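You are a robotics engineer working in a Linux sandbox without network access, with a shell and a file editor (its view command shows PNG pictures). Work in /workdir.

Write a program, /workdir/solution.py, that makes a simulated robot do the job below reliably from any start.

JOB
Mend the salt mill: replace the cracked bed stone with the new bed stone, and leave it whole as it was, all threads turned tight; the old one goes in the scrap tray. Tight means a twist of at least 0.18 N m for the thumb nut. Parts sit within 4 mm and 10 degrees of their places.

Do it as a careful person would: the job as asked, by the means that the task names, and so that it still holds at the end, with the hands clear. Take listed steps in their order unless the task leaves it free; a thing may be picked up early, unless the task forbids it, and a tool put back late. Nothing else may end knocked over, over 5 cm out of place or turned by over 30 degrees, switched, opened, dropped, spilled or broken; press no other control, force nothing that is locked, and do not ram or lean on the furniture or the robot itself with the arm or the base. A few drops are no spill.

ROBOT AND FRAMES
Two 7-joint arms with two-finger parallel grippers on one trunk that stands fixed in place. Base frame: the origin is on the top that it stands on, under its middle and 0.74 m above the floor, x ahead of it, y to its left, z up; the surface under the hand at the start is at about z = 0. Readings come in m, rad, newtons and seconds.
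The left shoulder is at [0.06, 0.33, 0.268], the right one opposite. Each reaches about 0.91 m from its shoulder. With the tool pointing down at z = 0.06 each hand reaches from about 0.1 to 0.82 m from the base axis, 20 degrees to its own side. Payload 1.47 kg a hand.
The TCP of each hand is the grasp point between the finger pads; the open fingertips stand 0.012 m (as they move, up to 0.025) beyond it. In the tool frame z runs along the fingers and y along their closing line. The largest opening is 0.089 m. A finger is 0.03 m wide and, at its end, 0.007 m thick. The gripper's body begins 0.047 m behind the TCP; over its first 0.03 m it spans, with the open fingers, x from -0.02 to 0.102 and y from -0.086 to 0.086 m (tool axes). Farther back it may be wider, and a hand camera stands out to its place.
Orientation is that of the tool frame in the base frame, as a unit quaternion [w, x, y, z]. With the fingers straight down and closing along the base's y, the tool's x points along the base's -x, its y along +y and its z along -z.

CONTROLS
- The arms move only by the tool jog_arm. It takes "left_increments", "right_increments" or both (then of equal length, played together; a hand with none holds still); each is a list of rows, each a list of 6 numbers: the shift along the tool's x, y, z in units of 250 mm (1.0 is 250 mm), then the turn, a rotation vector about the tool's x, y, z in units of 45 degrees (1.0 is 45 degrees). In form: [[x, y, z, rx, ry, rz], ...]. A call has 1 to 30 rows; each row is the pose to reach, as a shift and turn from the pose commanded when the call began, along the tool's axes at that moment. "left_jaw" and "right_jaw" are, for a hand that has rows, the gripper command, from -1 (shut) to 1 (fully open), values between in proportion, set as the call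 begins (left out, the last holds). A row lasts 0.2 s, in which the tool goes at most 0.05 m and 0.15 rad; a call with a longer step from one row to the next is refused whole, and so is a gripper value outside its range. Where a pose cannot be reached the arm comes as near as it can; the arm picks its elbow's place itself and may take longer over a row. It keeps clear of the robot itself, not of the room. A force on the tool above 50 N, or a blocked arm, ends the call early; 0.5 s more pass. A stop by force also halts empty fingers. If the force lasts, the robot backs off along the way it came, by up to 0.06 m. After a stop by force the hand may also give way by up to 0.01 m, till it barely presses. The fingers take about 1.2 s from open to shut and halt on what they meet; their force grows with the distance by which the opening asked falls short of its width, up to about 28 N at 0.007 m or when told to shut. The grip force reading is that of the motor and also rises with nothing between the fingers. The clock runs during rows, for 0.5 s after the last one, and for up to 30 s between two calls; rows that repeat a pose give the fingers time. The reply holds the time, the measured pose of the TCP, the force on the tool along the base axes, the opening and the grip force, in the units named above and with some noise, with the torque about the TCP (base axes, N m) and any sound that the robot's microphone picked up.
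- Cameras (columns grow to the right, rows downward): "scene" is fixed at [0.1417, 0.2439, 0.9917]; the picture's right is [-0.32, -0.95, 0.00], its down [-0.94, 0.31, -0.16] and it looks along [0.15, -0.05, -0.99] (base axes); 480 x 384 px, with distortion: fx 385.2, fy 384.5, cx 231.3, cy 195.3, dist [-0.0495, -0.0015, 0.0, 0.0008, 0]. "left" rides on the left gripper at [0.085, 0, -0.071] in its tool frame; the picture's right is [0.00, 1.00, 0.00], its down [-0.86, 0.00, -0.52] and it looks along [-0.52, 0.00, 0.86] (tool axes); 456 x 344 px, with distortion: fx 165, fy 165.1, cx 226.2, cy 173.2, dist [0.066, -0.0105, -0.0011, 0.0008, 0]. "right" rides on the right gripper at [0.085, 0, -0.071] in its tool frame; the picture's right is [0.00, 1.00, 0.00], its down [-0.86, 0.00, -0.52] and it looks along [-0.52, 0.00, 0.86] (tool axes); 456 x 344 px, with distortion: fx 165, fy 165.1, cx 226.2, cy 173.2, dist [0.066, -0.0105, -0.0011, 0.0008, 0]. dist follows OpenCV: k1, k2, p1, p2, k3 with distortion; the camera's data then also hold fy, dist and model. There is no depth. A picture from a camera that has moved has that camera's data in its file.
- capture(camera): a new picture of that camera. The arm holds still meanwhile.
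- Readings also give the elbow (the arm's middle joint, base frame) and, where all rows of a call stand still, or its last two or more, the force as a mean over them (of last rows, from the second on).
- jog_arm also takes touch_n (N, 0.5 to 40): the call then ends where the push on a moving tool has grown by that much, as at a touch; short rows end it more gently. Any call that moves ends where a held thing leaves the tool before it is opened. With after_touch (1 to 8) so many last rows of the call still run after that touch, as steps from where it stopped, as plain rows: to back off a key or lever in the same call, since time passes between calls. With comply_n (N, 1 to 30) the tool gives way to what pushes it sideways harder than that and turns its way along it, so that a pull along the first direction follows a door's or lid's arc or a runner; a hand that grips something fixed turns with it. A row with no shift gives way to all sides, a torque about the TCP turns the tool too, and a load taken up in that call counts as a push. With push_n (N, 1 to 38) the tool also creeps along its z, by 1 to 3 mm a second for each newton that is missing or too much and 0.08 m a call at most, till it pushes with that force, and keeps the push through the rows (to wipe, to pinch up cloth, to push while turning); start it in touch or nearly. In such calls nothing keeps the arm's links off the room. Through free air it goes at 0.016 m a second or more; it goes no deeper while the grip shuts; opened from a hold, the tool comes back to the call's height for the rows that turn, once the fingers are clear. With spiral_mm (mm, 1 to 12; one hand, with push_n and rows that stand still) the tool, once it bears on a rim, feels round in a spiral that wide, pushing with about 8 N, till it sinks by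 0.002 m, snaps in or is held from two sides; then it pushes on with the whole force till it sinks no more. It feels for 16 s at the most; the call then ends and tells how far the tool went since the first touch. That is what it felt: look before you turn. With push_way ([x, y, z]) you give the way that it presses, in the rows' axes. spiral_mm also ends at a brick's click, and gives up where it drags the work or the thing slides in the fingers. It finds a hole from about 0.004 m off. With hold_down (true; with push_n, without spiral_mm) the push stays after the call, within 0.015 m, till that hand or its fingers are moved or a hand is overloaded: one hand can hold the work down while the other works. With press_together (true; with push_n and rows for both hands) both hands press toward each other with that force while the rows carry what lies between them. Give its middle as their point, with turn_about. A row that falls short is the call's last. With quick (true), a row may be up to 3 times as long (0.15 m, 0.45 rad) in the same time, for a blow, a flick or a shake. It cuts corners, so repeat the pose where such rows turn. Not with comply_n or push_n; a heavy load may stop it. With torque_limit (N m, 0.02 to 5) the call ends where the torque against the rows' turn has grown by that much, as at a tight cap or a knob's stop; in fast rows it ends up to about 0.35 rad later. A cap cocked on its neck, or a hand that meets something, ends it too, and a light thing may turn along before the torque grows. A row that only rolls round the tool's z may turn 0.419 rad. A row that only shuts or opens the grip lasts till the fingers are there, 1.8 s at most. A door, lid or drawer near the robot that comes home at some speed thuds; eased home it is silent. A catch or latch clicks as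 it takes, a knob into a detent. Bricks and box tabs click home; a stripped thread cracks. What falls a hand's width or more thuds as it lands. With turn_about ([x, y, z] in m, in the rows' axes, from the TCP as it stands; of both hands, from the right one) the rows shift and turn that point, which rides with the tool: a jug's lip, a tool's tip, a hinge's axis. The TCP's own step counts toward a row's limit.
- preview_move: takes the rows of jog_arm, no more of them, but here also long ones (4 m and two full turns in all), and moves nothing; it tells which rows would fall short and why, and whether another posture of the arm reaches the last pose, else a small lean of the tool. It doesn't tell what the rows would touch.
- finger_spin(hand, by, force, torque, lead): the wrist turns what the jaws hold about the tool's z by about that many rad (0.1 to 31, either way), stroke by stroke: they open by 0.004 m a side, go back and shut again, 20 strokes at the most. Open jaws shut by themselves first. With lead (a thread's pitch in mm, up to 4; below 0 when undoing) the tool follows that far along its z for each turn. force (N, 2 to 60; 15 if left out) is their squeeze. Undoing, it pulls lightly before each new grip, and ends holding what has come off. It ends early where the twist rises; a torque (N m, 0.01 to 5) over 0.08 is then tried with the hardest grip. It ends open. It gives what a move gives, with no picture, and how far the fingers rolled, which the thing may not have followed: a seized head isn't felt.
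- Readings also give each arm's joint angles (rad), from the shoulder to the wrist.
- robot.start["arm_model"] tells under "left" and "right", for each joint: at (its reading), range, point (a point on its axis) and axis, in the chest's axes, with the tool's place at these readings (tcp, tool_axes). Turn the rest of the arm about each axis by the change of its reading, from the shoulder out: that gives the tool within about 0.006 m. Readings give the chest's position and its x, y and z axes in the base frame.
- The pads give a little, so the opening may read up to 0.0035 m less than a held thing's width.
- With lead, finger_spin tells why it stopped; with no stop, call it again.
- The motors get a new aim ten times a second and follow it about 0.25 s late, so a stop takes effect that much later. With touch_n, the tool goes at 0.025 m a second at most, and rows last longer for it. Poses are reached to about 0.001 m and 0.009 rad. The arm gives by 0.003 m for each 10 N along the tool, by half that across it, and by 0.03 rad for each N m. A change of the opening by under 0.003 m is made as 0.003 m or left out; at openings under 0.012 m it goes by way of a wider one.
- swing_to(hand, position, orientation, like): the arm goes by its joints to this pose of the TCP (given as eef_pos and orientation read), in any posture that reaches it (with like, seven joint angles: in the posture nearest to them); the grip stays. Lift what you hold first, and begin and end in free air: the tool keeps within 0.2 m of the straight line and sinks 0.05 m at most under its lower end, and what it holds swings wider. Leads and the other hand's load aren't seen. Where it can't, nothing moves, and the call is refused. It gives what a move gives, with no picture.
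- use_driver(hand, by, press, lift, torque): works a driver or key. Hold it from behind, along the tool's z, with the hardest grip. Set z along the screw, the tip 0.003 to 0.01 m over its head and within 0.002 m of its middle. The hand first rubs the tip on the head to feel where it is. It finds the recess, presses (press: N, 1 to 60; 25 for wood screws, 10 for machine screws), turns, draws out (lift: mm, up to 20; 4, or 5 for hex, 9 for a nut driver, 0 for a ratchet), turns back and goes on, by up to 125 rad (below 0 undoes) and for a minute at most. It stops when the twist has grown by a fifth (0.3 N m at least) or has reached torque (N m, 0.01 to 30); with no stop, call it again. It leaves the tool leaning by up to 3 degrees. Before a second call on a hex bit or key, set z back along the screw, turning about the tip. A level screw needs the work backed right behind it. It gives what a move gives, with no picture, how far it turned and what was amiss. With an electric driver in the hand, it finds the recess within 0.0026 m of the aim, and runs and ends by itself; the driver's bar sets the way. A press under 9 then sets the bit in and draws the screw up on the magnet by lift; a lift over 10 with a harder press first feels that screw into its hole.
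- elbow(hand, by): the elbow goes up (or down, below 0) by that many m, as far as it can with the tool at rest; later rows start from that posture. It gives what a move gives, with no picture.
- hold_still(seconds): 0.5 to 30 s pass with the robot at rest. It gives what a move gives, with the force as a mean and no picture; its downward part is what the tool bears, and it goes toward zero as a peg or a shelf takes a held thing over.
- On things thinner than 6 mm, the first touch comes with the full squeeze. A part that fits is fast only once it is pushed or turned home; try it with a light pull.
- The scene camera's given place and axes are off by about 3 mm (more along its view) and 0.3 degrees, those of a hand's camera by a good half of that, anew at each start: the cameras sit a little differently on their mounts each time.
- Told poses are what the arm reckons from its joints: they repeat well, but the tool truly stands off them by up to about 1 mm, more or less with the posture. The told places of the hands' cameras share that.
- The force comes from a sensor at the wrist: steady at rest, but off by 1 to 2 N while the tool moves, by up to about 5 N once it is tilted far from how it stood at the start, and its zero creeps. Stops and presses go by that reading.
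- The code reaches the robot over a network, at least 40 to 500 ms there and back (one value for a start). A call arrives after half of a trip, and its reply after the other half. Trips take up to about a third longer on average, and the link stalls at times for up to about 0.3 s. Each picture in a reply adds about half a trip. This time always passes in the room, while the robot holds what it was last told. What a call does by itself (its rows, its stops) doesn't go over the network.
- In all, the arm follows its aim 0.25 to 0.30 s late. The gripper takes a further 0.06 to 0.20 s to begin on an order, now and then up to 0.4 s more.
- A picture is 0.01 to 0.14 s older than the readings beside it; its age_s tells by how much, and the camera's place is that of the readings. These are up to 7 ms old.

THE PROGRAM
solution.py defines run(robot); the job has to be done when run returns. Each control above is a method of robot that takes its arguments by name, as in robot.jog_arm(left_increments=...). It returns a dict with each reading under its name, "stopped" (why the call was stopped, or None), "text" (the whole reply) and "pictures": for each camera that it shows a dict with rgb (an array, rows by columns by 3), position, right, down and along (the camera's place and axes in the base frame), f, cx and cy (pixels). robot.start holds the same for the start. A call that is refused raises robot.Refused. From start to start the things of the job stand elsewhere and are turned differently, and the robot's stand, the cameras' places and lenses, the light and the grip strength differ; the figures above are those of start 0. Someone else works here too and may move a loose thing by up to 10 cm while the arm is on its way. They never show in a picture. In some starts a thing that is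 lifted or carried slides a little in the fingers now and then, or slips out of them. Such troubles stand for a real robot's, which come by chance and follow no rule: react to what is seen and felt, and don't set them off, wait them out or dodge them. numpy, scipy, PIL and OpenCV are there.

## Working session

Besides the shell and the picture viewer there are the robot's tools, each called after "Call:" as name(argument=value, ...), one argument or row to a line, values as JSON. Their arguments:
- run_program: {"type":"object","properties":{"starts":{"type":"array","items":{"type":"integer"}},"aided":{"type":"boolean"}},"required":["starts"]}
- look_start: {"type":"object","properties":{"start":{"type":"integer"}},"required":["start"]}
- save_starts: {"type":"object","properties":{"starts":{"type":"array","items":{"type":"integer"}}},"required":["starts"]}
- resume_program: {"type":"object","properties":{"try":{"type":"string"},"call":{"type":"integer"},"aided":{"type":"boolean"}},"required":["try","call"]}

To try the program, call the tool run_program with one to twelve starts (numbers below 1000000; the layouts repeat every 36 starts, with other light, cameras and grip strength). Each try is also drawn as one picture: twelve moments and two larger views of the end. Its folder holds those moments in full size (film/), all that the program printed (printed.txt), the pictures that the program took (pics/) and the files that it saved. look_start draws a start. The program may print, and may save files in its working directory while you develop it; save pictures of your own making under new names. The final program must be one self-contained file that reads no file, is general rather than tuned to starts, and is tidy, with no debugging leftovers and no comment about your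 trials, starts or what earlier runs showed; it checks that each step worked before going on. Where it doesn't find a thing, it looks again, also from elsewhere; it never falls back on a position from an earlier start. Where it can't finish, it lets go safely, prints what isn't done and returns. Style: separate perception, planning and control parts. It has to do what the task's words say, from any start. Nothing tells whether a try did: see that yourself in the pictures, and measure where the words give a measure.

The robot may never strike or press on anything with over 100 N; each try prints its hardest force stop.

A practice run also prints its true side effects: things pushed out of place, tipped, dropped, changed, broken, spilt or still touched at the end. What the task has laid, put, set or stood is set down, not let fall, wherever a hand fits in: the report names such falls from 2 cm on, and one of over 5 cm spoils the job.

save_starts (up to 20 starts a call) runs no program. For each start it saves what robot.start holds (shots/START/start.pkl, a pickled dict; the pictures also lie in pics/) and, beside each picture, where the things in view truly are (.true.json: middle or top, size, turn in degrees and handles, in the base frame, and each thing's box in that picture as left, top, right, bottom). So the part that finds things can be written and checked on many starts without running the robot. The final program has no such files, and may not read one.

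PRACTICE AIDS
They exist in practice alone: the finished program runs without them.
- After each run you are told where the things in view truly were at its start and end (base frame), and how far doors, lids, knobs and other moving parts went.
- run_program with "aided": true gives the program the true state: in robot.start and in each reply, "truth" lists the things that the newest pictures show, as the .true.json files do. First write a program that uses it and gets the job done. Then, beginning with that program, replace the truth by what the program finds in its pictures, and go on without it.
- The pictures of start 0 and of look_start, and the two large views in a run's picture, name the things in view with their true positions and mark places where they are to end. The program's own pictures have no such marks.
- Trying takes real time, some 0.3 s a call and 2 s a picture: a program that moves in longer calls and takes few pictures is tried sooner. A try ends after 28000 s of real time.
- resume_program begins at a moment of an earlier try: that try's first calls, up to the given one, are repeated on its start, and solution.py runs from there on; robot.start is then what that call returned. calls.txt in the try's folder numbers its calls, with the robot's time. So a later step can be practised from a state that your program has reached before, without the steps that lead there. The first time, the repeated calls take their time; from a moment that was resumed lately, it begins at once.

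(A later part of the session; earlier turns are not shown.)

View /workdir/dev/v.png

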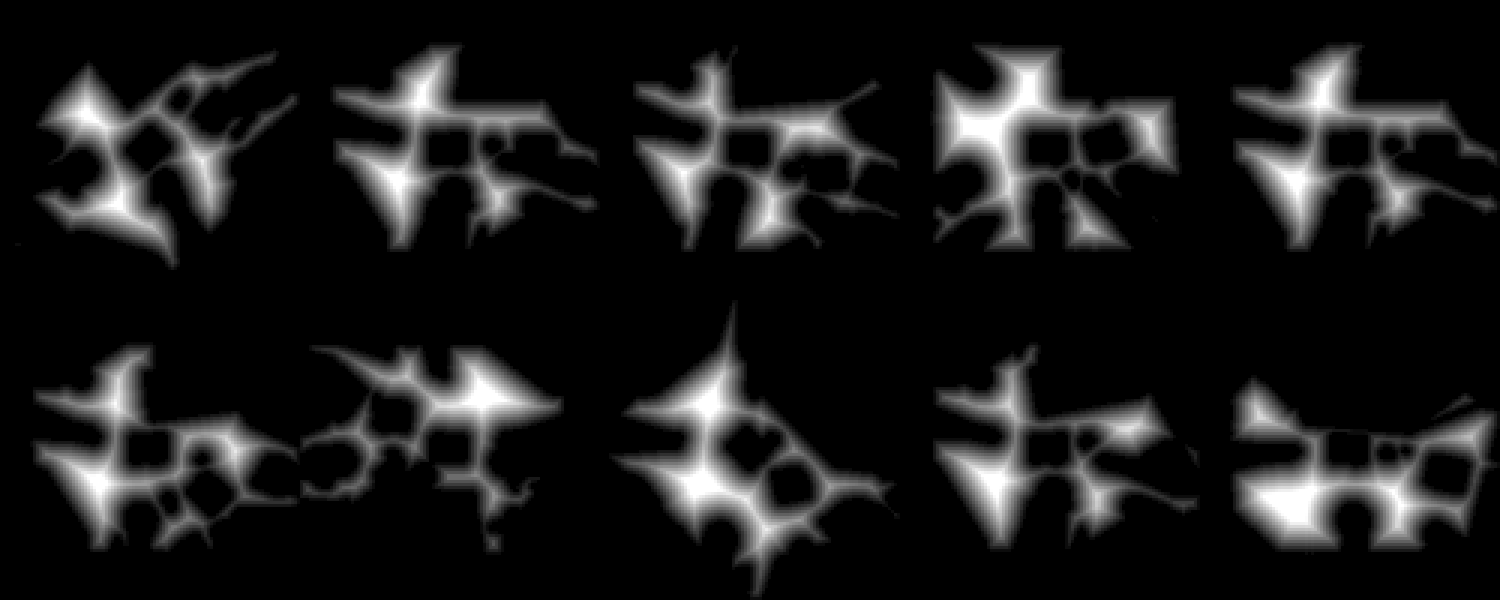

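```bash
cd /workdir; wc -l src/* dev/*.py dev/*.sh; cat src/a_head.py
```

```text
   123 src/a_head.py
   489 src/b_see.py
   391 src/c_plan.py
   558 src/d_control.py
    15 dev/build.py
    37 dev/cam.py
     9 dev/data.py
    41 dev/dims.py
    19 dev/e1.py
    20 dev/e2.py
    25 dev/e3.py
    79 dev/fake.py
   104 dev/lib0.py
    15 dev/mont.py
    35 dev/plan_test.py
    53 dev/see.py
    45 dev/stub.py
    41 dev/t.py
     9 dev/t2.py
    10 dev/t3.py
    22 dev/t4.py
    10 dev/t5.py
    15 dev/t6.py
    26 dev/t7.py
    12 dev/tab.py
    69 dev/tail.py
     1 dev/fakeall.sh
     2 dev/log.sh
     2 dev/par.sh
     1 dev/why.sh
  2278 total
"""Mend the salt mill: strip it, scrap the cracked bed stone, fit the new one and rebuild it.

Lengths are in metres and angles in radians, in the robot's base frame.
A *place* is (x, y, z, yaw, pitch, roll): the middle of a thing's underside, and how it is turned.
A *pose* of a hand is (x, y, z, yaw, tilt): its TCP, the bearing that its camera looks along,
and how far it leans away from the camera's side.
"""
from collections import namedtuple
from contextlib import suppress
from dataclasses import dataclass
from functools import partial
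from itertools import chain, islice, product

import cv2
import numpy as np
from scipy.linalg import block_diag
from scipy.spatial.transform import Rotation

# =============================================================================================
# The things of the job, and geometry that all parts share
# =============================================================================================


@dataclass(frozen=True)
class Part:
    """A loose part of the mill, and how the fingers take it."""
    name: str
    radius: float        # of its round body
    height: float
    seat: float          # height of its underside on the mill
    width: float         # between the pads
    opening: float       # of the fingers on their way to it
    grip_up: float       # TCP over its underside
    grip_ahead: float = 0.0
    tilt: float = 0.0    # bed stones lie too deep for an upright hand: its palm would meet the spindle
    fits: int = 0        # in how many turns it goes on the spindle; 0 for any

    @property
    def hover(self):
        """The TCP's height where ways begin and end: the part clears the spindle, and a stretched arm still reaches."""
        return min(0.14 + self.grip_up, 0.176)

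    @property
    def footprint(self):
        """The radius of table that it takes up round the fingers."""
        return 0.05 if self.fits == 1 else self.radius


NUT = Part('thumb nut', 0.014, 0.016, 0.100, 0.0275, 0.046, 0.0270)
CRANK = Part('crank', 0.012, 0.012, 0.088, 0.014, 0.036, 0.0270, grip_ahead=0.031, fits=1)
HOPPER = Part('hopper', 0.0385, 0.061, 0.026, 0.077, 0.0888, 0.048)
RUNNER = Part('runner stone', 0.0275, 0.020, 0.046, 0.055, 0.072, 0.027, fits=4)
OLD_STONE = Part('cracked bed stone', 0.028, 0.020, 0.026, 0.056, 0.072, 0.0343, 0.005, np.radians(35))
NEW_STONE = Part('new bed stone', 0.028, 0.020, 0.026, 0.056, 0.072, 0.0343, 0.005, np.radians(35))

SPINDLE_TOP = 0.116
THREAD_LENGTH, PITCH = 0.006, 0.001
KNOB_REACH, KNOB_RADIUS, KNOB_TOP = 0.070, 0.011, 0.036     # from the underside of the crank's hub
BASE_HALF, BASE_TOP = 0.052, 0.026
PLATE_HALF, PLATE_TOP = (0.075, 0.060), 0.006
TRAY_HALF, TRAY_RIM, TRAY_FLOOR = 0.060, 0.020, 0.004
LEAFLET_HALF, LEAFLET_HIGH, LEAFLET_LEAN, LEAFLET_DEEP = 0.21, 0.265, 0.148, 0.193
FULL_OPENING = 0.0888
LEVEL = 0.05               # a part that leans by less counts as upright


def wrap(angle):
    return (angle + np.pi) % (2 * np.pi) - np.pi


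def turn_z(angle):
    """Rotation matrices about the vertical."""
    c, s = np.cos(angle), np.sin(angle)
    o = np.zeros_like(c)
    return np.stack([c, -s, o, s, c, o, o, o, o + 1], -1).reshape(np.shape(c) + (3, 3))


def axes_of(place):
    return Rotation.from_euler('ZYX', place[..., 3:]).as_matrix()


def place_of(position, axes):
    return np.r_[position, Rotation.from_matrix(axes).as_euler('ZYX')]


def placed(points, place):
    """Where a thing's own points are when it stands at a place, or at each of many."""
    return points @ np.swapaxes(axes_of(place), -1, -2) + place[..., None, :3]


def lean_of(place):
    """The angle between a thing's own up and the vertical."""
    return np.arccos(np.cos(place[4]) * np.cos(place[5]))


def attitude(pose):
    """The tool's axes, as columns, for hand poses."""
    pose = np.asarray(pose, float)
    c, s = np.cos(pose[..., 4]), np.sin(pose[..., 4])
    o = np.zeros_like(c)
    lean = np.stack([-c, o, -s, o, o + 1, o, s, o, -c], -1).reshape(np.shape(c) + (3, 3))
    return turn_z(pose[..., 3]) @ lean


def pose_of(position, axes):
    """The hand pose for a TCP and the tool's axes."""
    yaw = np.arctan2(-axes[0, 1], axes[1, 1])
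    fingers = axes[:, 2] @ turn_z(yaw)
    return np.r_[position, yaw, np.arctan2(-fingers[0], -fingers[2])]


def at_height(pose, z):
    """A copy of poses or places with another z."""
    moved = np.array(pose, float)
    moved[..., 2] = z
    return moved


def fingertip(gap):
    """How far the fingertips stand beyond the TCP: the fingers swing on links."""
    return np.sqrt(0.055 ** 2 - (gap / 2 - 0.0089) ** 2) - 0.030
```

```bash
cd /workdir; cat src/b_see.py
```

```text
# =============================================================================================
# Perception: models of the things, and where they stand in the pictures
# =============================================================================================

# Tones are (warm, rosy, light), on scales that shade hardly changes. Each colour is a tone and
# its spread, reckoned from the table's tone in the same picture, which takes out any cast.
TONE_AXES = np.float32([[0.6, 0.8, 1 / 3], [0.2, -1.4, 1 / 3], [-0.8, 0.6, 1 / 3]])
OAK = 0.5, 0.03
COLOURS = {
    'table': ((0.0, 0.0, -0.1), (0.06, 0.04, 0.5)),
    'beech': ((0.26, -0.01, 0.0), (0.09, 0.04, 0.6)),
    'walnut': ((0.22, 0.04, -0.65), (0.12, 0.04, 0.4)),
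    'black': ((-0.25, 0.04, -1.9), (0.3, 0.1, 0.4)),
    'blue': ((-1.15, 0.08, -0.45), (0.3, 0.08, 0.5)),
    'brass': ((0.85, -0.45, -0.1), (0.22, 0.17, 0.8)),
    'red': ((0.5, 0.85, -0.45), (0.25, 0.22, 0.6)),
    'pink': ((-0.07, 0.27, 0.4), (0.1, 0.07, 0.5)),
    'white': ((-0.5, -0.01, 0.5), (0.11, 0.05, 0.6)),
}


def lathe(profile, colours, sides=32, at=(0.0, 0.0)):
    """Rings of corners along a profile of (radius, z) in mm that runs outward below and inward on top, and their colours.

    A radius below 0 is the half width of a square; a colour of '-' is not known.
    """
    angles = (np.arange(sides) + 0.5 * (sides == 4)) * 2 * np.pi / sides
    circle = np.column_stack([np.cos(angles), np.sin(angles)])
    square = -circle / np.abs(circle).max(1, keepdims=True)
    rings = [np.c_[at + (square if np.min(size) < 0 else circle) * size, np.full(sides, z)] for size, z in profile]
    return np.array(rings) / 1000, np.resize(colours.split(), len(rings) - 1)


def block(half, bottom, top, colours, at=(0.0, 0.0)):
    return lathe([(0, bottom), (-np.array(half), bottom), (-np.array(half), top), (0, top)], colours, 4, at)


def loft(rings, colours):
    """A closed body through rings of corners."""
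    rings = np.array(rings, float)
    first, last = np.broadcast_to(rings[[0, -1]].mean(1, keepdims=True), rings[[0, -1]].shape)
    return np.array([first, *rings, last]), np.resize(colours.split(), len(rings) + 1)


class Shape:
    """A thing's surface: flat facets of one colour each, marks along their edges, and specks spread over them."""

    def __init__(self, spacing, main_colour, *bodies):
        self.spacing, self.main_colour, self.bodies = spacing, main_colour, bodies
        corners, colours, edges = [], [], []
        for rings, paints in bodies:
            after = np.roll(rings, -1, 1)
            facet = sum(map(len, corners)) + np.arange(rings[1:, :, 0].size).reshape(len(rings) - 1, -1)
            corners.append(np.stack([rings[:-1], after[:-1], after[1:], rings[1:]], 2).reshape(-1, 4, 3))
            colours += list(np.repeat(paints, rings.shape[1]))
            first = 0 if np.allclose(rings[0], rings[-1]) else 1
            for edge in ((rings[:-1], rings[1:], facet, np.roll(facet, 1, 1)),
                         (rings[first:-1], after[first:-1], facet[first:], np.roll(facet, 1, 0)[first:])):
                edges += zip(*(chain(*column) for column in edge))
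        self.corners, colours = np.concatenate(corners), np.array(colours)
        self.middle = (self.corners.min((0, 1)) + self.corners.max((0, 1))) / 2
        normals = np.cross(self.corners[:, 2] - self.corners[:, 0], self.corners[:, 3] - self.corners[:, 1])
        areas = np.linalg.norm(normals, axis=1)
        self.normals = normals / areas[:, None]
        self.depths = np.sum(self.corners[:, 0] * self.normals, 1)

        marks = [(start + (end - start) * (k + 0.5) / count, (end - start) / count, (one, other))
                 for start, end, one, other in edges
                 for count in [int(np.ceil(np.linalg.norm(end - start) / spacing))] for k in range(count)]
        self.marks, self.runs, self.beside = map(np.array, zip(*marks))
        self.creased = np.prod(self.normals[self.beside], 1).sum(1) < 0.86

        chance = np.random.default_rng(0)
        self.specks = {}           # for each colour: points that lie in the open, and their facets
        for colour in sorted(set(colours) - {'-'}):
            shares = areas * (colours == colour)
            facets = chance.choice(len(areas), 200, p=shares / shares.sum())
            points = np.einsum('nk,nki->ni', chance.dirichlet([0.8] * 4, len(facets)), self.corners[facets])
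            eyes = points + self.normals[facets] + [0, 0, 2.0 * (colour == 'black')]
            bare = (k for k in range(len(facets)) if not self.hides(np.zeros(6), eyes[k], points[k, None])[0])
            bare = list(islice(bare, 60 if colour == main_colour else 24))
            self.specks[colour] = points[bare], facets[bare]
        outward = self.normals[self.beside].sum(1)
        rim = self.creased & np.all(colours[self.beside] == main_colour, 1) & (np.sum(outward * (self.marks - self.middle), 1) > 0)
        rim = chance.permutation(np.flatnonzero(rim))[:80 * (main_colour != 'table')]
        self.halo = self.marks[rim] + 2 * spacing * outward[rim], self.beside[rim]

    def raised(self, z):
        return [(rings + [0, 0, z], colours) for rings, colours in self.bodies]

    def facing(self, places, eye, facets=slice(None)):
        own_eye = np.einsum('...i,...ij->...j', eye - places[..., :3], axes_of(places))
        return np.tensordot(own_eye, self.normals[facets], (-1, -1)) > self.depths[facets]

    def hides(self, place, eye, points):
        """Whether it stands between the eye and each of the points."""
        front, axes = self.facing(place, eye), axes_of(place)
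        rays, corners = (points - eye) @ axes, self.corners[front] - (eye - place[:3]) @ axes
        rays *= 1 - 0.001 / np.linalg.norm(rays, axis=1, keepdims=True)
        hit = rays @ self.normals[front].T < np.sum(corners[:, 0] * self.normals[front], 1)
        for side in np.cross(corners, np.roll(corners, -1, 1)).transpose(1, 2, 0):
            hit &= rays @ side <= 0
        return hit.any(1)


def bed_stone(colour, hole):
    return Shape(0.004, colour, lathe([(8.5, 0), (28, 0), (28, 20), (8.5, 20), (8.5, 0)], f'{colour} ' * 3 + hole))


def leaflet():
    """Its printed face, known by its white border and by the bare table in front of it."""
    profile = [(0, 0), (0, 0.001), (LEAFLET_HIGH, LEAFLET_LEAN + 0.001), (LEAFLET_HIGH, LEAFLET_LEAN)]
    shape = Shape(0.015, 'white', loft([[(x, y, z) for z, x in profile] for y in (LEAFLET_HALF, -LEAFLET_HALF)], 'white'))
    front = np.full(len(shape.marks), shape.normals[:, 0].argmin())
    border = np.flatnonzero(np.any(shape.beside == front[:, None], 1))
    inset = np.resize([0.97, 0.92, 0.8], len(border))[:, None]
    apron = np.column_stack([np.resize([-0.008, -0.018, -0.03], 30), np.linspace(-1, 1, 30) * LEAFLET_HALF, np.zeros(30)])
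    shape.specks = {'white': (shape.middle + inset * (shape.marks[border] - shape.middle), front[border]), 'table': (apron, front[:30])}
    shape.halo = shape.middle + (2.05 - inset) * (shape.marks[border] - shape.middle), shape.beside[border]
    return shape


SHAPES = {
    NUT: Shape(0.003, 'brass', lathe([(2.7, 0), (7, 0), (7, 5.5), (13.8, 5.5), (13.8, 16), (2.7, 16), (2.7, 0)],
                                     'brass ' * 5 + '-', 24)),
    CRANK: Shape(0.004, 'black', lathe([(-4.65, 0), (12, 0), (12, 11.2), (-4.65, 11.2), (-4.65, 0)], 'black', 24),
                 block((33.5, 7), 2, 8, 'black', (43.5, 0)),
                 lathe([(0, 8), (8, 8), (11, 14), (11, 30), (7, 36), (0, 36)], 'red', 16, (70, 0))),
    HOPPER: Shape(0.007, 'beech', lathe([(34.5, 0), (38.5, 0), (38.5, 44.7), (28.1, 50.2), (28.2, 61), (24.5, 61),
                                         (12.5, 44.6), (34.5, 42), (34.5, 0)], 'beech ' * 6 + '- -')),
    RUNNER: Shape(0.004, 'pink', lathe([(-6.2, 0), (27.4, 0.5), (27.6, 18.7), (-8.3, 20), (-6, 17), (-6.2, 0)], 'pink ' * 4 + '-')),
    OLD_STONE: bed_stone('table', 'black'),
    NEW_STONE: bed_stone('white', '-'),
}
BASE = Shape(0.005, 'blue', block((75, 60), 0, 6, '- walnut -'), block((52, 52), 6, 25, '- blue blue'))
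MILL = Shape(0.007, 'blue', *BASE.bodies, *chain(*(SHAPES[part].raised(part.seat) for part in (HOPPER, CRANK, NUT))))
TRAY = Shape(0.008, 'white', lathe([(0, 0), (-55, 0), (-60, 20), (-56.7, 20), (-51, 4), (0, 4)], 'white', 4))
LEAFLET = leaflet()


def fingers(gap):
    """Both fingers and the palm, in the tool's frame."""
    half, tip = gap / 2, fingertip(gap)
    levels = [(-0.056, 0.004, 0.050, 0.02), (tip - 0.048, half + 0.002, half + 0.028, 0.016),
              (tip - 0.032, half, half + 0.015, 0.016), (tip + 0.001, half, half + 0.008, 0.016)]
    finger = np.array([[(x, inner, z), (x, outer, z), (-x, outer, z), (-x, inner, z)] for z, inner, outer, x in levels])
    return Shape(1.0, '-', loft(finger, '-'), loft(finger * [-1, -1, 1], '-'), block((28, 70), -120, -47, '-'))


Edges = namedtuple('Edges', 'marks pixels normals offsets lengths strengths')


class View:
    """A picture, the camera that took it, and what of the robot stands in its way."""
    COARSE = 4                     # pixels in a cell of a mask

    def __init__(self, picture, error, balls, hand=None, held=None):
        self.told = np.array(picture['position']), np.column_stack([picture[axis] for axis in ('right', 'down', 'along')])
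        self.error = error         # of the camera's mount: a shift and a turn in its own axes, shared by all its views
        self.focal = np.array([picture['f'], picture.get('fy', picture['f'])])
        self.centre, self.warp = np.array([picture['cx'], picture['cy']]), np.array(picture.get('dist', np.zeros(5)))
        self.balls = balls[np.linalg.norm(balls[:, :3] - self.eye, axis=1) > (0.2 if hand else 0.0)]
        self.hand, self.held = ([shape_and_place] if shape_and_place else [] for shape_and_place in (hand, held))
        rgb = np.float32(picture['rgb'])
        self.size = np.array(rgb.shape[1::-1])
        self.ground = self.ground_points()
        self.contrasts = rgb @ (TONE_AXES * np.float32([2.0, 2.0, 1.0]))
        rgb = cv2.GaussianBlur(rgb, (0, 0), 0.7)
        self.tones = np.log((rgb + 8) / (310 - rgb)) @ TONE_AXES
        self.tones -= self.table_tone()
        self.likenesses = {}

    @property
    def eye(self):
        position, axes = self.told
        return position + axes @ self.error[:3]

    def pixels(self, points, error=None):
        """Where points show in the picture; far outside of it if they are not in front."""
        position, axes = self.told
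        error = self.error if error is None else error
        turned = axes @ Rotation.from_rotvec(error[3:]).as_matrix()
        x, y, z = turned.T @ (points.reshape(-1, 3) - position - axes @ error[:3]).T
        x, y = np.clip([x, y] / np.maximum(z, 1e-4), -1.7, 1.7)
        k1, k2, p1, p2, k3 = self.warp
        square = x * x + y * y
        gain = 1 + square * (k1 + square * (k2 + square * k3)) + 2 * (p1 * y + p2 * x)
        pixels = np.stack([x * gain + p2 * square, y * gain + p1 * square], -1) * self.focal + self.centre
        return pixels.reshape(points.shape[:-1] + (2,))

    def ground_points(self):
        """Where the ray of each cell of the picture meets the table's plane, or ends far off."""
        position, axes = self.told
        cells = np.stack(np.meshgrid(*(np.arange(self.COARSE / 2, size, self.COARSE) for size in self.size)), -1)
        rays = cv2.undistortPoints(((cells - self.centre) / self.focal).reshape(-1, 1, 2), np.eye(3), self.warp)
        rays = np.insert(rays.reshape(cells.shape), 2, 1.0, axis=2) @ axes.T
        return position + rays * position[2] / np.maximum(-rays[..., 2:], position[2] / 3)

    def shows(self, points, others=()):
        """Whether each of the points is in the picture, and hidden neither by the robot nor by the other things."""
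        pixels, rays = self.pixels(points), points - self.eye
        shown = np.all((pixels > 1) & (pixels < self.size - 2), 1)
        length = np.linalg.norm(rays, axis=1, keepdims=True)
        centres = self.balls[:, :3] - self.eye
        along = np.clip(rays / length @ centres.T, 0, length)
        shown &= np.all(np.sum(centres ** 2, 1) - along ** 2 > (self.balls[:, 3] + 0.005) ** 2, 1)
        for shape, place in chain(self.hand, others):
            shown[shown] = ~shape.hides(place, self.eye, points[shown])
        return shown

    def mask(self, others=()):
        """1 for the pixels that show neither the robot nor the other things."""
        cells = self.shows(self.ground.reshape(-1, 3), others).reshape(self.ground.shape[:2])
        return cv2.resize(np.float32(cells), tuple(self.size))

    @staticmethod
    def sample(image, pixels):
        if not pixels.size:
            return np.zeros(pixels.shape[:-1] + image.shape[2:])
        column = np.float32(pixels).reshape(len(pixels), -1, 2)
        return cv2.remap(image, column, None, cv2.INTER_LINEAR).reshape(pixels.shape[:-1] + image.shape[2:])

    def table_tone(self):
        """The commonest oak-like tone where the table's plane shows."""
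        points = self.ground.reshape(-1, 3)
        points = points[self.shows(points) & (np.linalg.norm(points, axis=1) < 1.0)]
        tone = np.array([*OAK, -0.6])
        for spread in (0.12, 0.08, 0.06, 0.06) if len(points) > 100 else ():
            tones = self.sample(self.tones, self.pixels(points))
            weights = np.exp(-0.5 * np.sum(((tones - tone) / [spread, spread, 0.7]) ** 2, 1))
            tone = (weights @ tones + 10 * tone) / (weights.sum() + 10)
        return tone

    def likeness(self, colour):
        """For each pixel, from 0 to 1: how far it has this colour rather than the table's, white or any other."""
        if colour not in self.likenesses:
            odds = {name: np.exp(-0.5 * np.sum(((self.tones - tone) / spread) ** 2, 2))
                    for name in {colour, 'table', 'white'} for tone, spread in np.float32([COLOURS[name]])}
            self.likenesses[colour] = odds[colour] / (sum(odds.values()) + 0.02)
        return self.likenesses[colour]

    def resemblance(self, shape, places, mask):
        """For many places, from -1 to 1: how far a shape's colours show there, and stop at its silhouette."""
        def mean(image, points, counted):
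            return np.sum(counted * self.sample(image * mask, self.pixels(placed(points, places))), 1) / (counted.sum(1) + 0.5)
        inside = [mean(self.likeness(colour) - 0.3, points, shape.facing(places, self.eye, facets))
                  for colour, (points, facets) in shape.specks.items()]
        weights = [2.0 if colour == shape.main_colour else 1.0 for colour in shape.specks]
        points, facets = shape.halo
        outside = 1.5 * mean(self.likeness(shape.main_colour), points, shape.facing(places, self.eye, facets).sum(2) == 1)
        return np.average(inside, 0, weights) - outside

    def outline(self, shape, place, others):
        """The marks of a shape that should show as edges: on its silhouette, and on its creases."""
        facing = shape.facing(place, self.eye)[shape.beside]
        marks = np.flatnonzero(facing.any(1) & (shape.creased | ~facing.all(1)))
        points = placed(shape.marks[marks], place)
        return marks[self.shows(points, [(shape, place), *others])]

    def edges(self, shape, place, reach, others):
        """Looks across a shape's outline, so many pixels to either side, for the picture's own edges.

        Gives the marks, the edges' pixels and normals, how far off they lie, the length of each, and its strength.
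        """
        marks = self.outline(shape, place, others)
        if not len(marks):
            return None
        pixels = self.pixels(placed(shape.marks[marks], place))
        runs = self.pixels(placed(shape.marks[marks] + shape.runs[marks], place)) - pixels
        lengths = np.linalg.norm(runs, axis=1) + 1e-6
        normals = runs[:, ::-1] * [1, -1] / lengths[:, None]
        steps = np.arange(-reach - 1.5, reach + 1.6, 0.5)
        across = pixels[:, None] + steps[:, None] * normals[:, None]
        strips = np.mean([self.sample(self.contrasts, across + share * runs[:, None]) for share in (-0.33, 0, 0.33)], 0)
        slopes = np.linalg.norm(strips[:, 4:] - strips[:, :-4], axis=2) / (strips[..., 2].mean(1, keepdims=True) + 30)
        before, here, after = slopes[:, :-2], slopes[:, 1:-1], slopes[:, 2:]
        appeal = np.sqrt(here) * (here >= np.maximum(before, after)) * np.exp(-(steps[3:-3] / reach) ** 2)
        best = np.arange(len(marks)), appeal.argmax(1)
        offsets = steps[3:-3][best[1]] + 0.25 * ((after - before) / (2 * here - before - after + 1e-9))[best].clip(-1, 1)
        strengths = (here ** 2 / (here ** 2 + 0.12 ** 2) * (appeal > 0))[best]
        return Edges(shape.marks[marks], pixels + offsets[:, None] * normals, normals, offsets, lengths, strengths)


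def fit(shape, place, slack, views, others=(), reaches=(5, 3, 2, 2), mount_slack=np.zeros((0, 6))):
    """Moves a shape from a place till its outline lies on the views' edges.

    slack: rows of the likely changes of the place. With mount_slack, the error of the camera's mount is found too.
    """
    changes, start = block_diag(slack, mount_slack), np.r_[place, np.zeros(6)]
    amounts = np.zeros(len(changes))
    for reach in reaches:
        state = start + amounts @ changes
        rows = [np.zeros((0, len(changes) + 2))]
        for view in views:
            edges = view.edges(shape, state[:6], reach, others)
            if edges:
                pixels = np.array([view.pixels(placed(edges.marks, state[:6] + nudge[:6]), view.error + nudge[6:])
                                   for nudge in (np.zeros(12), *changes / 100)])
                slopes = 100 * np.sum((pixels[1:] - pixels[0]) * edges.normals, 2)
                rows.append(np.column_stack([*slopes, edges.offsets, edges.strengths * np.minimum(edges.lengths / 4, 1)]))
        slopes, offsets, trust = np.split(np.vstack(rows), [-2, -1], 1)
        step = np.zeros((len(changes), 1))
        for scale in np.array([0.8, 0.5, 0.35, 0.25, 0.25]) * reach:
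            weighted = slopes * trust / (1 + ((offsets - slopes @ step) / scale) ** 2) ** 2
            step = np.linalg.solve(weighted.T @ slopes + np.eye(len(changes)), weighted.T @ offsets - amounts[:, None])
        amounts += step[:, 0]
        views[0].error += step[:, 0] @ changes[:, 6:]
    return place + amounts @ changes[:, :6]


def evidence(shape, place, views, others):
    """From 0 to 1, how well the views bear a place out: the shape must show, lie on edges, and stand out in its colour."""
    shown, found, length, inside, outside = 0.0, 0.0, 10.0, [], []
    for view in views:
        edges = view.edges(shape, place, 4, others)
        specks, facets = shape.specks[shape.main_colour]
        specks, halo = placed(specks[shape.facing(place, view.eye, facets)], place), placed(shape.halo[0], place)
        if edges is None or not len(specks):
            continue
        found += (edges.strengths * np.exp(-0.5 * (edges.offsets / 2) ** 2)) @ edges.lengths
        length += edges.lengths.sum()
        shown += np.mean(view.shows(specks, others))
        specks = specks[view.shows(specks, [(shape, place), *others])]
        halo = halo[view.shows(halo, others) & ~shape.hides(place, view.eye, 2 * halo - view.eye)]
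        inside += list(view.sample(view.likeness(shape.main_colour), view.pixels(specks)))
        outside += list(view.sample(view.likeness(shape.main_colour), view.pixels(halo)))
    contrast = sum(inside) / (len(inside) + 1) - sum(outside) / (len(outside) + 1)
    return found / length * min(1.0, shown / 0.7) * min(1.0, contrast / 0.65)


def guesses(shape, places, views, others, count=4):
    """Yields the few places, each near one of those given, where the views most resemble a shape."""
    masks = [view.mask(others) for view in views]

    def scores(places):
        return np.concatenate([sum(view.resemblance(shape, some, mask) for view, mask in zip(views, masks))
                               for some in np.array_split(places, len(places) // 2000 + 1)])

    def middles(places):
        return placed(shape.middle[None], places)[:, 0]
    chance, merit = np.random.default_rng(0), scores(places) if len(places) else np.zeros(1)
    for _ in range(count):
        if merit.max() <= 0:
            return
        best = places[merit.argmax(), None]
        merit[np.linalg.norm(middles(places) - middles(best), axis=1) < 4 * shape.spacing] = 0
        for shift, turn, quarters in ((1.0, 0.2, 4), (0.6, 0.1, 1), (0.3, 0.05, 1)):
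            trials = np.tile(best, (300, 1))
            trials[1:, 3] += chance.normal(0, turn, 299) + chance.integers(quarters, size=299) * np.pi / 2
            trials[:, :3] += middles(best) - middles(trials)
            trials[1:, :2] += chance.normal(0, shift * shape.spacing, (299, 2))
            best = trials[scores(trials).argmax(), None]
        yield best[0]


def spread(shape, middle, radius, views, turns):
    """Places on the table round a middle, in each of the turns, where some view shows the shape's colour."""
    step = 1.6 * shape.spacing
    offsets = np.moveaxis(np.mgrid[-radius:radius:step, -radius:radius:step, 0:1], 0, -1)[:, :, 0]
    points = offsets + [*middle[:2], shape.specks[shape.main_colour][0][:, 2].mean()]
    colour = np.max([view.sample(view.likeness(shape.main_colour), view.pixels(points)) for view in views], 0)
    points = points[(cv2.blur(colour, (7, 7)) > 0.12) & (np.linalg.norm(offsets, axis=2) < radius)]
    places = []
    for turn in turns:
        rest = np.r_[0.0, 0.0, 0.0, turn]
        rest[:3] -= *placed(shape.middle[None], rest)[0, :2], placed(shape.corners[:, 0], rest)[:, 2].min()
        places.append(np.c_[points[:, :2], np.zeros((len(points), 4))] + rest)
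    return np.vstack(places)


def yaws(count, symmetry=1, roll=0.0):
    return [(yaw, 0.0, roll) for yaw in np.arange(count) * 2 * np.pi / count / symmetry]


class Eyes:
    """Finds the things of the room in views."""
    LIKELY, SURE = 0.5, 0.62       # evidence
    ON_GROUND = np.diag([0.008, 0.008, 0, 0.1, 0, 0])
    ON_SPINDLE = np.diag([0.0005, 0.0005, 0.004, 0.1, 0, 0])
    ANYHOW = np.diag([0.005, 0.005, 0.005, 0.15, 0.15, 0.15])
    MOUNT_SLACK = np.diag([0.002] * 3 + [0.004] * 3)
    WORK_AREA = np.array([0.2, 0.0]), 0.75
    GAUGE = Shape(0.004, 'blue', *BASE.bodies, *SHAPES[NUT].raised(NUT.seat))      # what has no play on the mill
    TURNS = {LEAFLET: yaws(30), MILL: yaws(4, 4), TRAY: yaws(3, 4), SHAPES[CRANK]: yaws(18)}

    def __init__(self, room):
        self.room = room
        self.errors = {camera: np.zeros(6) for camera in ('scene', 'left', 'right')}

    def things(self, views, *but):
        """The shapes and places of what may hide a thing that is sought."""
        room = self.room
        known = [(LEAFLET, room.leaflet), (BASE, room.mill), (TRAY, room.tray), *views[-1].held]
        known += [(SHAPES[part], place) for part, place in room.places.items()]
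        but += (BASE, *(SHAPES[part] for part in room.places if room.is_mounted(part))) if MILL in but else ()
        return [(shape, place) for shape, place in known if place is not None and shape not in but]

    def best(self, shape, places, slack, views, least=LIKELY):
        """Fits a shape from each of the places. Gives the fit that the views bear out best, or None."""
        others = self.things(views, shape)
        fits = [fit(shape, place, slack, views, others) for place in places]
        merits = [evidence(shape, place, views, others) for place in fits]
        return fits[np.argmax(merits)] if max(merits, default=0) > least else None

    def guess(self, shape, turns, views, area):
        places = spread(shape, *area, views, turns)
        if shape in SHAPES.values():
            places[:, 2] += self.room.ground(placed(shape.middle[None], places)[:, 0])
        return guesses(shape, places, views, [thing for thing in self.things(views, shape) if thing[0] not in (BASE, TRAY)], 6)

    def seek(self, shape, views, area=WORK_AREA, least=SURE):
        """An upright thing anywhere in an area."""
        return self.best(shape, self.guess(shape, self.TURNS.get(shape, yaws(1)), views, area), self.ON_GROUND, views, least)

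    def follow(self, shape, views, expected):
        """An upright thing where it is expected, or else as far from there as someone may have moved it."""
        place = self.best(shape, [expected], self.ON_GROUND, views, self.SURE)
        return self.seek(shape, views, (expected, 0.16), self.LIKELY) if place is None else place

    # ---- the room ---------------------------------------------------------------------------

    def put_mill(self, place):
        self.room.mill = place
        self.room.places.update({part: at_height(place, part.seat) for part in (NUT, CRANK, HOPPER, RUNNER, OLD_STONE)})

    def survey(self, views):
        """Looks for all things that are not known yet; tells whether all now are."""
        room = self.room
        if room.leaflet is None:
            room.leaflet = self.seek(LEAFLET, views)
        if room.mill is None and (mill := self.seek(MILL, views)) is not None:
            self.put_mill(mill)
        if room.tray is None:
            room.tray = self.seek(TRAY, views)
        if NEW_STONE not in room.places and (stone := self.seek(SHAPES[NEW_STONE], views)) is not None:
            room.places[NEW_STONE] = stone
        return all(place is not None for place in (room.leaflet, room.mill, room.tray, room.places.get(NEW_STONE)))

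    def calibrate(self, views):
        """Measures the whole mill, and the mount of a hand's camera, in its close views from all sides."""
        room = self.room
        others = [(SHAPES[part], room.places[part]) for part in (HOPPER, CRANK)] + self.things(views, MILL)
        views[0].error[:] = 0
        mill = fit(self.GAUGE, room.mill, self.ON_GROUND, views, others, (6, 4, 3, 2, 2), self.MOUNT_SLACK)
        if evidence(MILL, mill, views, self.things(views, MILL)) < self.SURE:
            return False
        self.put_mill(mill)
        return True

    def bareness(self, views, middle, radius):
        """A grid of points on the table, and how far each looks like bare table: NaN where no view shows it."""
        points = np.moveaxis(np.mgrid[-radius:radius:0.006, -radius:radius:0.006, 0:1], 0, -1)[:, :, 0] + [*middle[:2], 0]
        shown = [view.shows(points.reshape(-1, 3), self.things([view])).reshape(points.shape[:2])
                 for view in views]
        table = [view.sample(cv2.blur(view.likeness('table'), (3, 3)), view.pixels(points)) for view in views]
        return points, np.sum(np.multiply(shown, table), 0) / np.where(np.any(shown, 0), np.sum(shown, 0), np.nan)

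    def bare_table(self, views):
        """Points (x, y, and the radius of bare table round them) about the mill."""
        points, bareness = self.bareness(views, self.room.mill, 0.6)
        bare = cv2.medianBlur(np.uint8(bareness > 0.25), 5)
        points[..., 2] = 0.006 * cv2.distanceTransform(np.pad(bare, 1), cv2.DIST_L2, 5)[1:-1, 1:-1]
        return points[::2, ::2].reshape(-1, 3)

    def is_bare(self, view, middle, radius):
        points, bareness = self.bareness([view], middle, radius + 0.012)
        covered = cv2.medianBlur(np.uint8(bareness < 0.12), 5)
        return not np.any(covered[np.linalg.norm(points[..., :2] - middle[:2], axis=2) < radius])

    # ---- parts ------------------------------------------------------------------------------

    def find(self, part, view, expected):
        """An upright part, on the spindle or on the ground."""
        if self.room.is_on_axis(expected):
            return self.best(SHAPES[part], [np.r_[self.room.mill[:2], expected[2:4], 0, 0]], self.ON_SPINDLE, [view])
        return self.follow(SHAPES[part], [view], np.r_[expected[:2], self.room.ground(expected[:3]), expected[3], 0, 0])

    def find_held(self, part, view, expected, yaw):
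        """A part in the fingers. They centre it between them; otherwise it may have slid and tipped."""
        shape, (ahead, across, _) = SHAPES[part], turn_z(yaw).T
        pitch = np.cos(yaw - expected[3]), -np.sin(yaw - expected[3])
        slack = block_diag([0.003 * ahead, 0.0006 * across, [0, 0, 0.003]], [[0.02 * bool(part.fits)]], [0.1 * np.array(pitch)])
        others = self.things([view], shape)
        place = fit(shape, expected, slack, [view], others, (10, 7, 4, 3))
        if lean_of(place) < LEVEL:
            place = fit(shape, np.r_[place[:4], expected[4:]], slack[:-1] / 2, [view], others, (3, 2, 2))
        return place if evidence(shape, place, [view], others) > 0.4 else None
```

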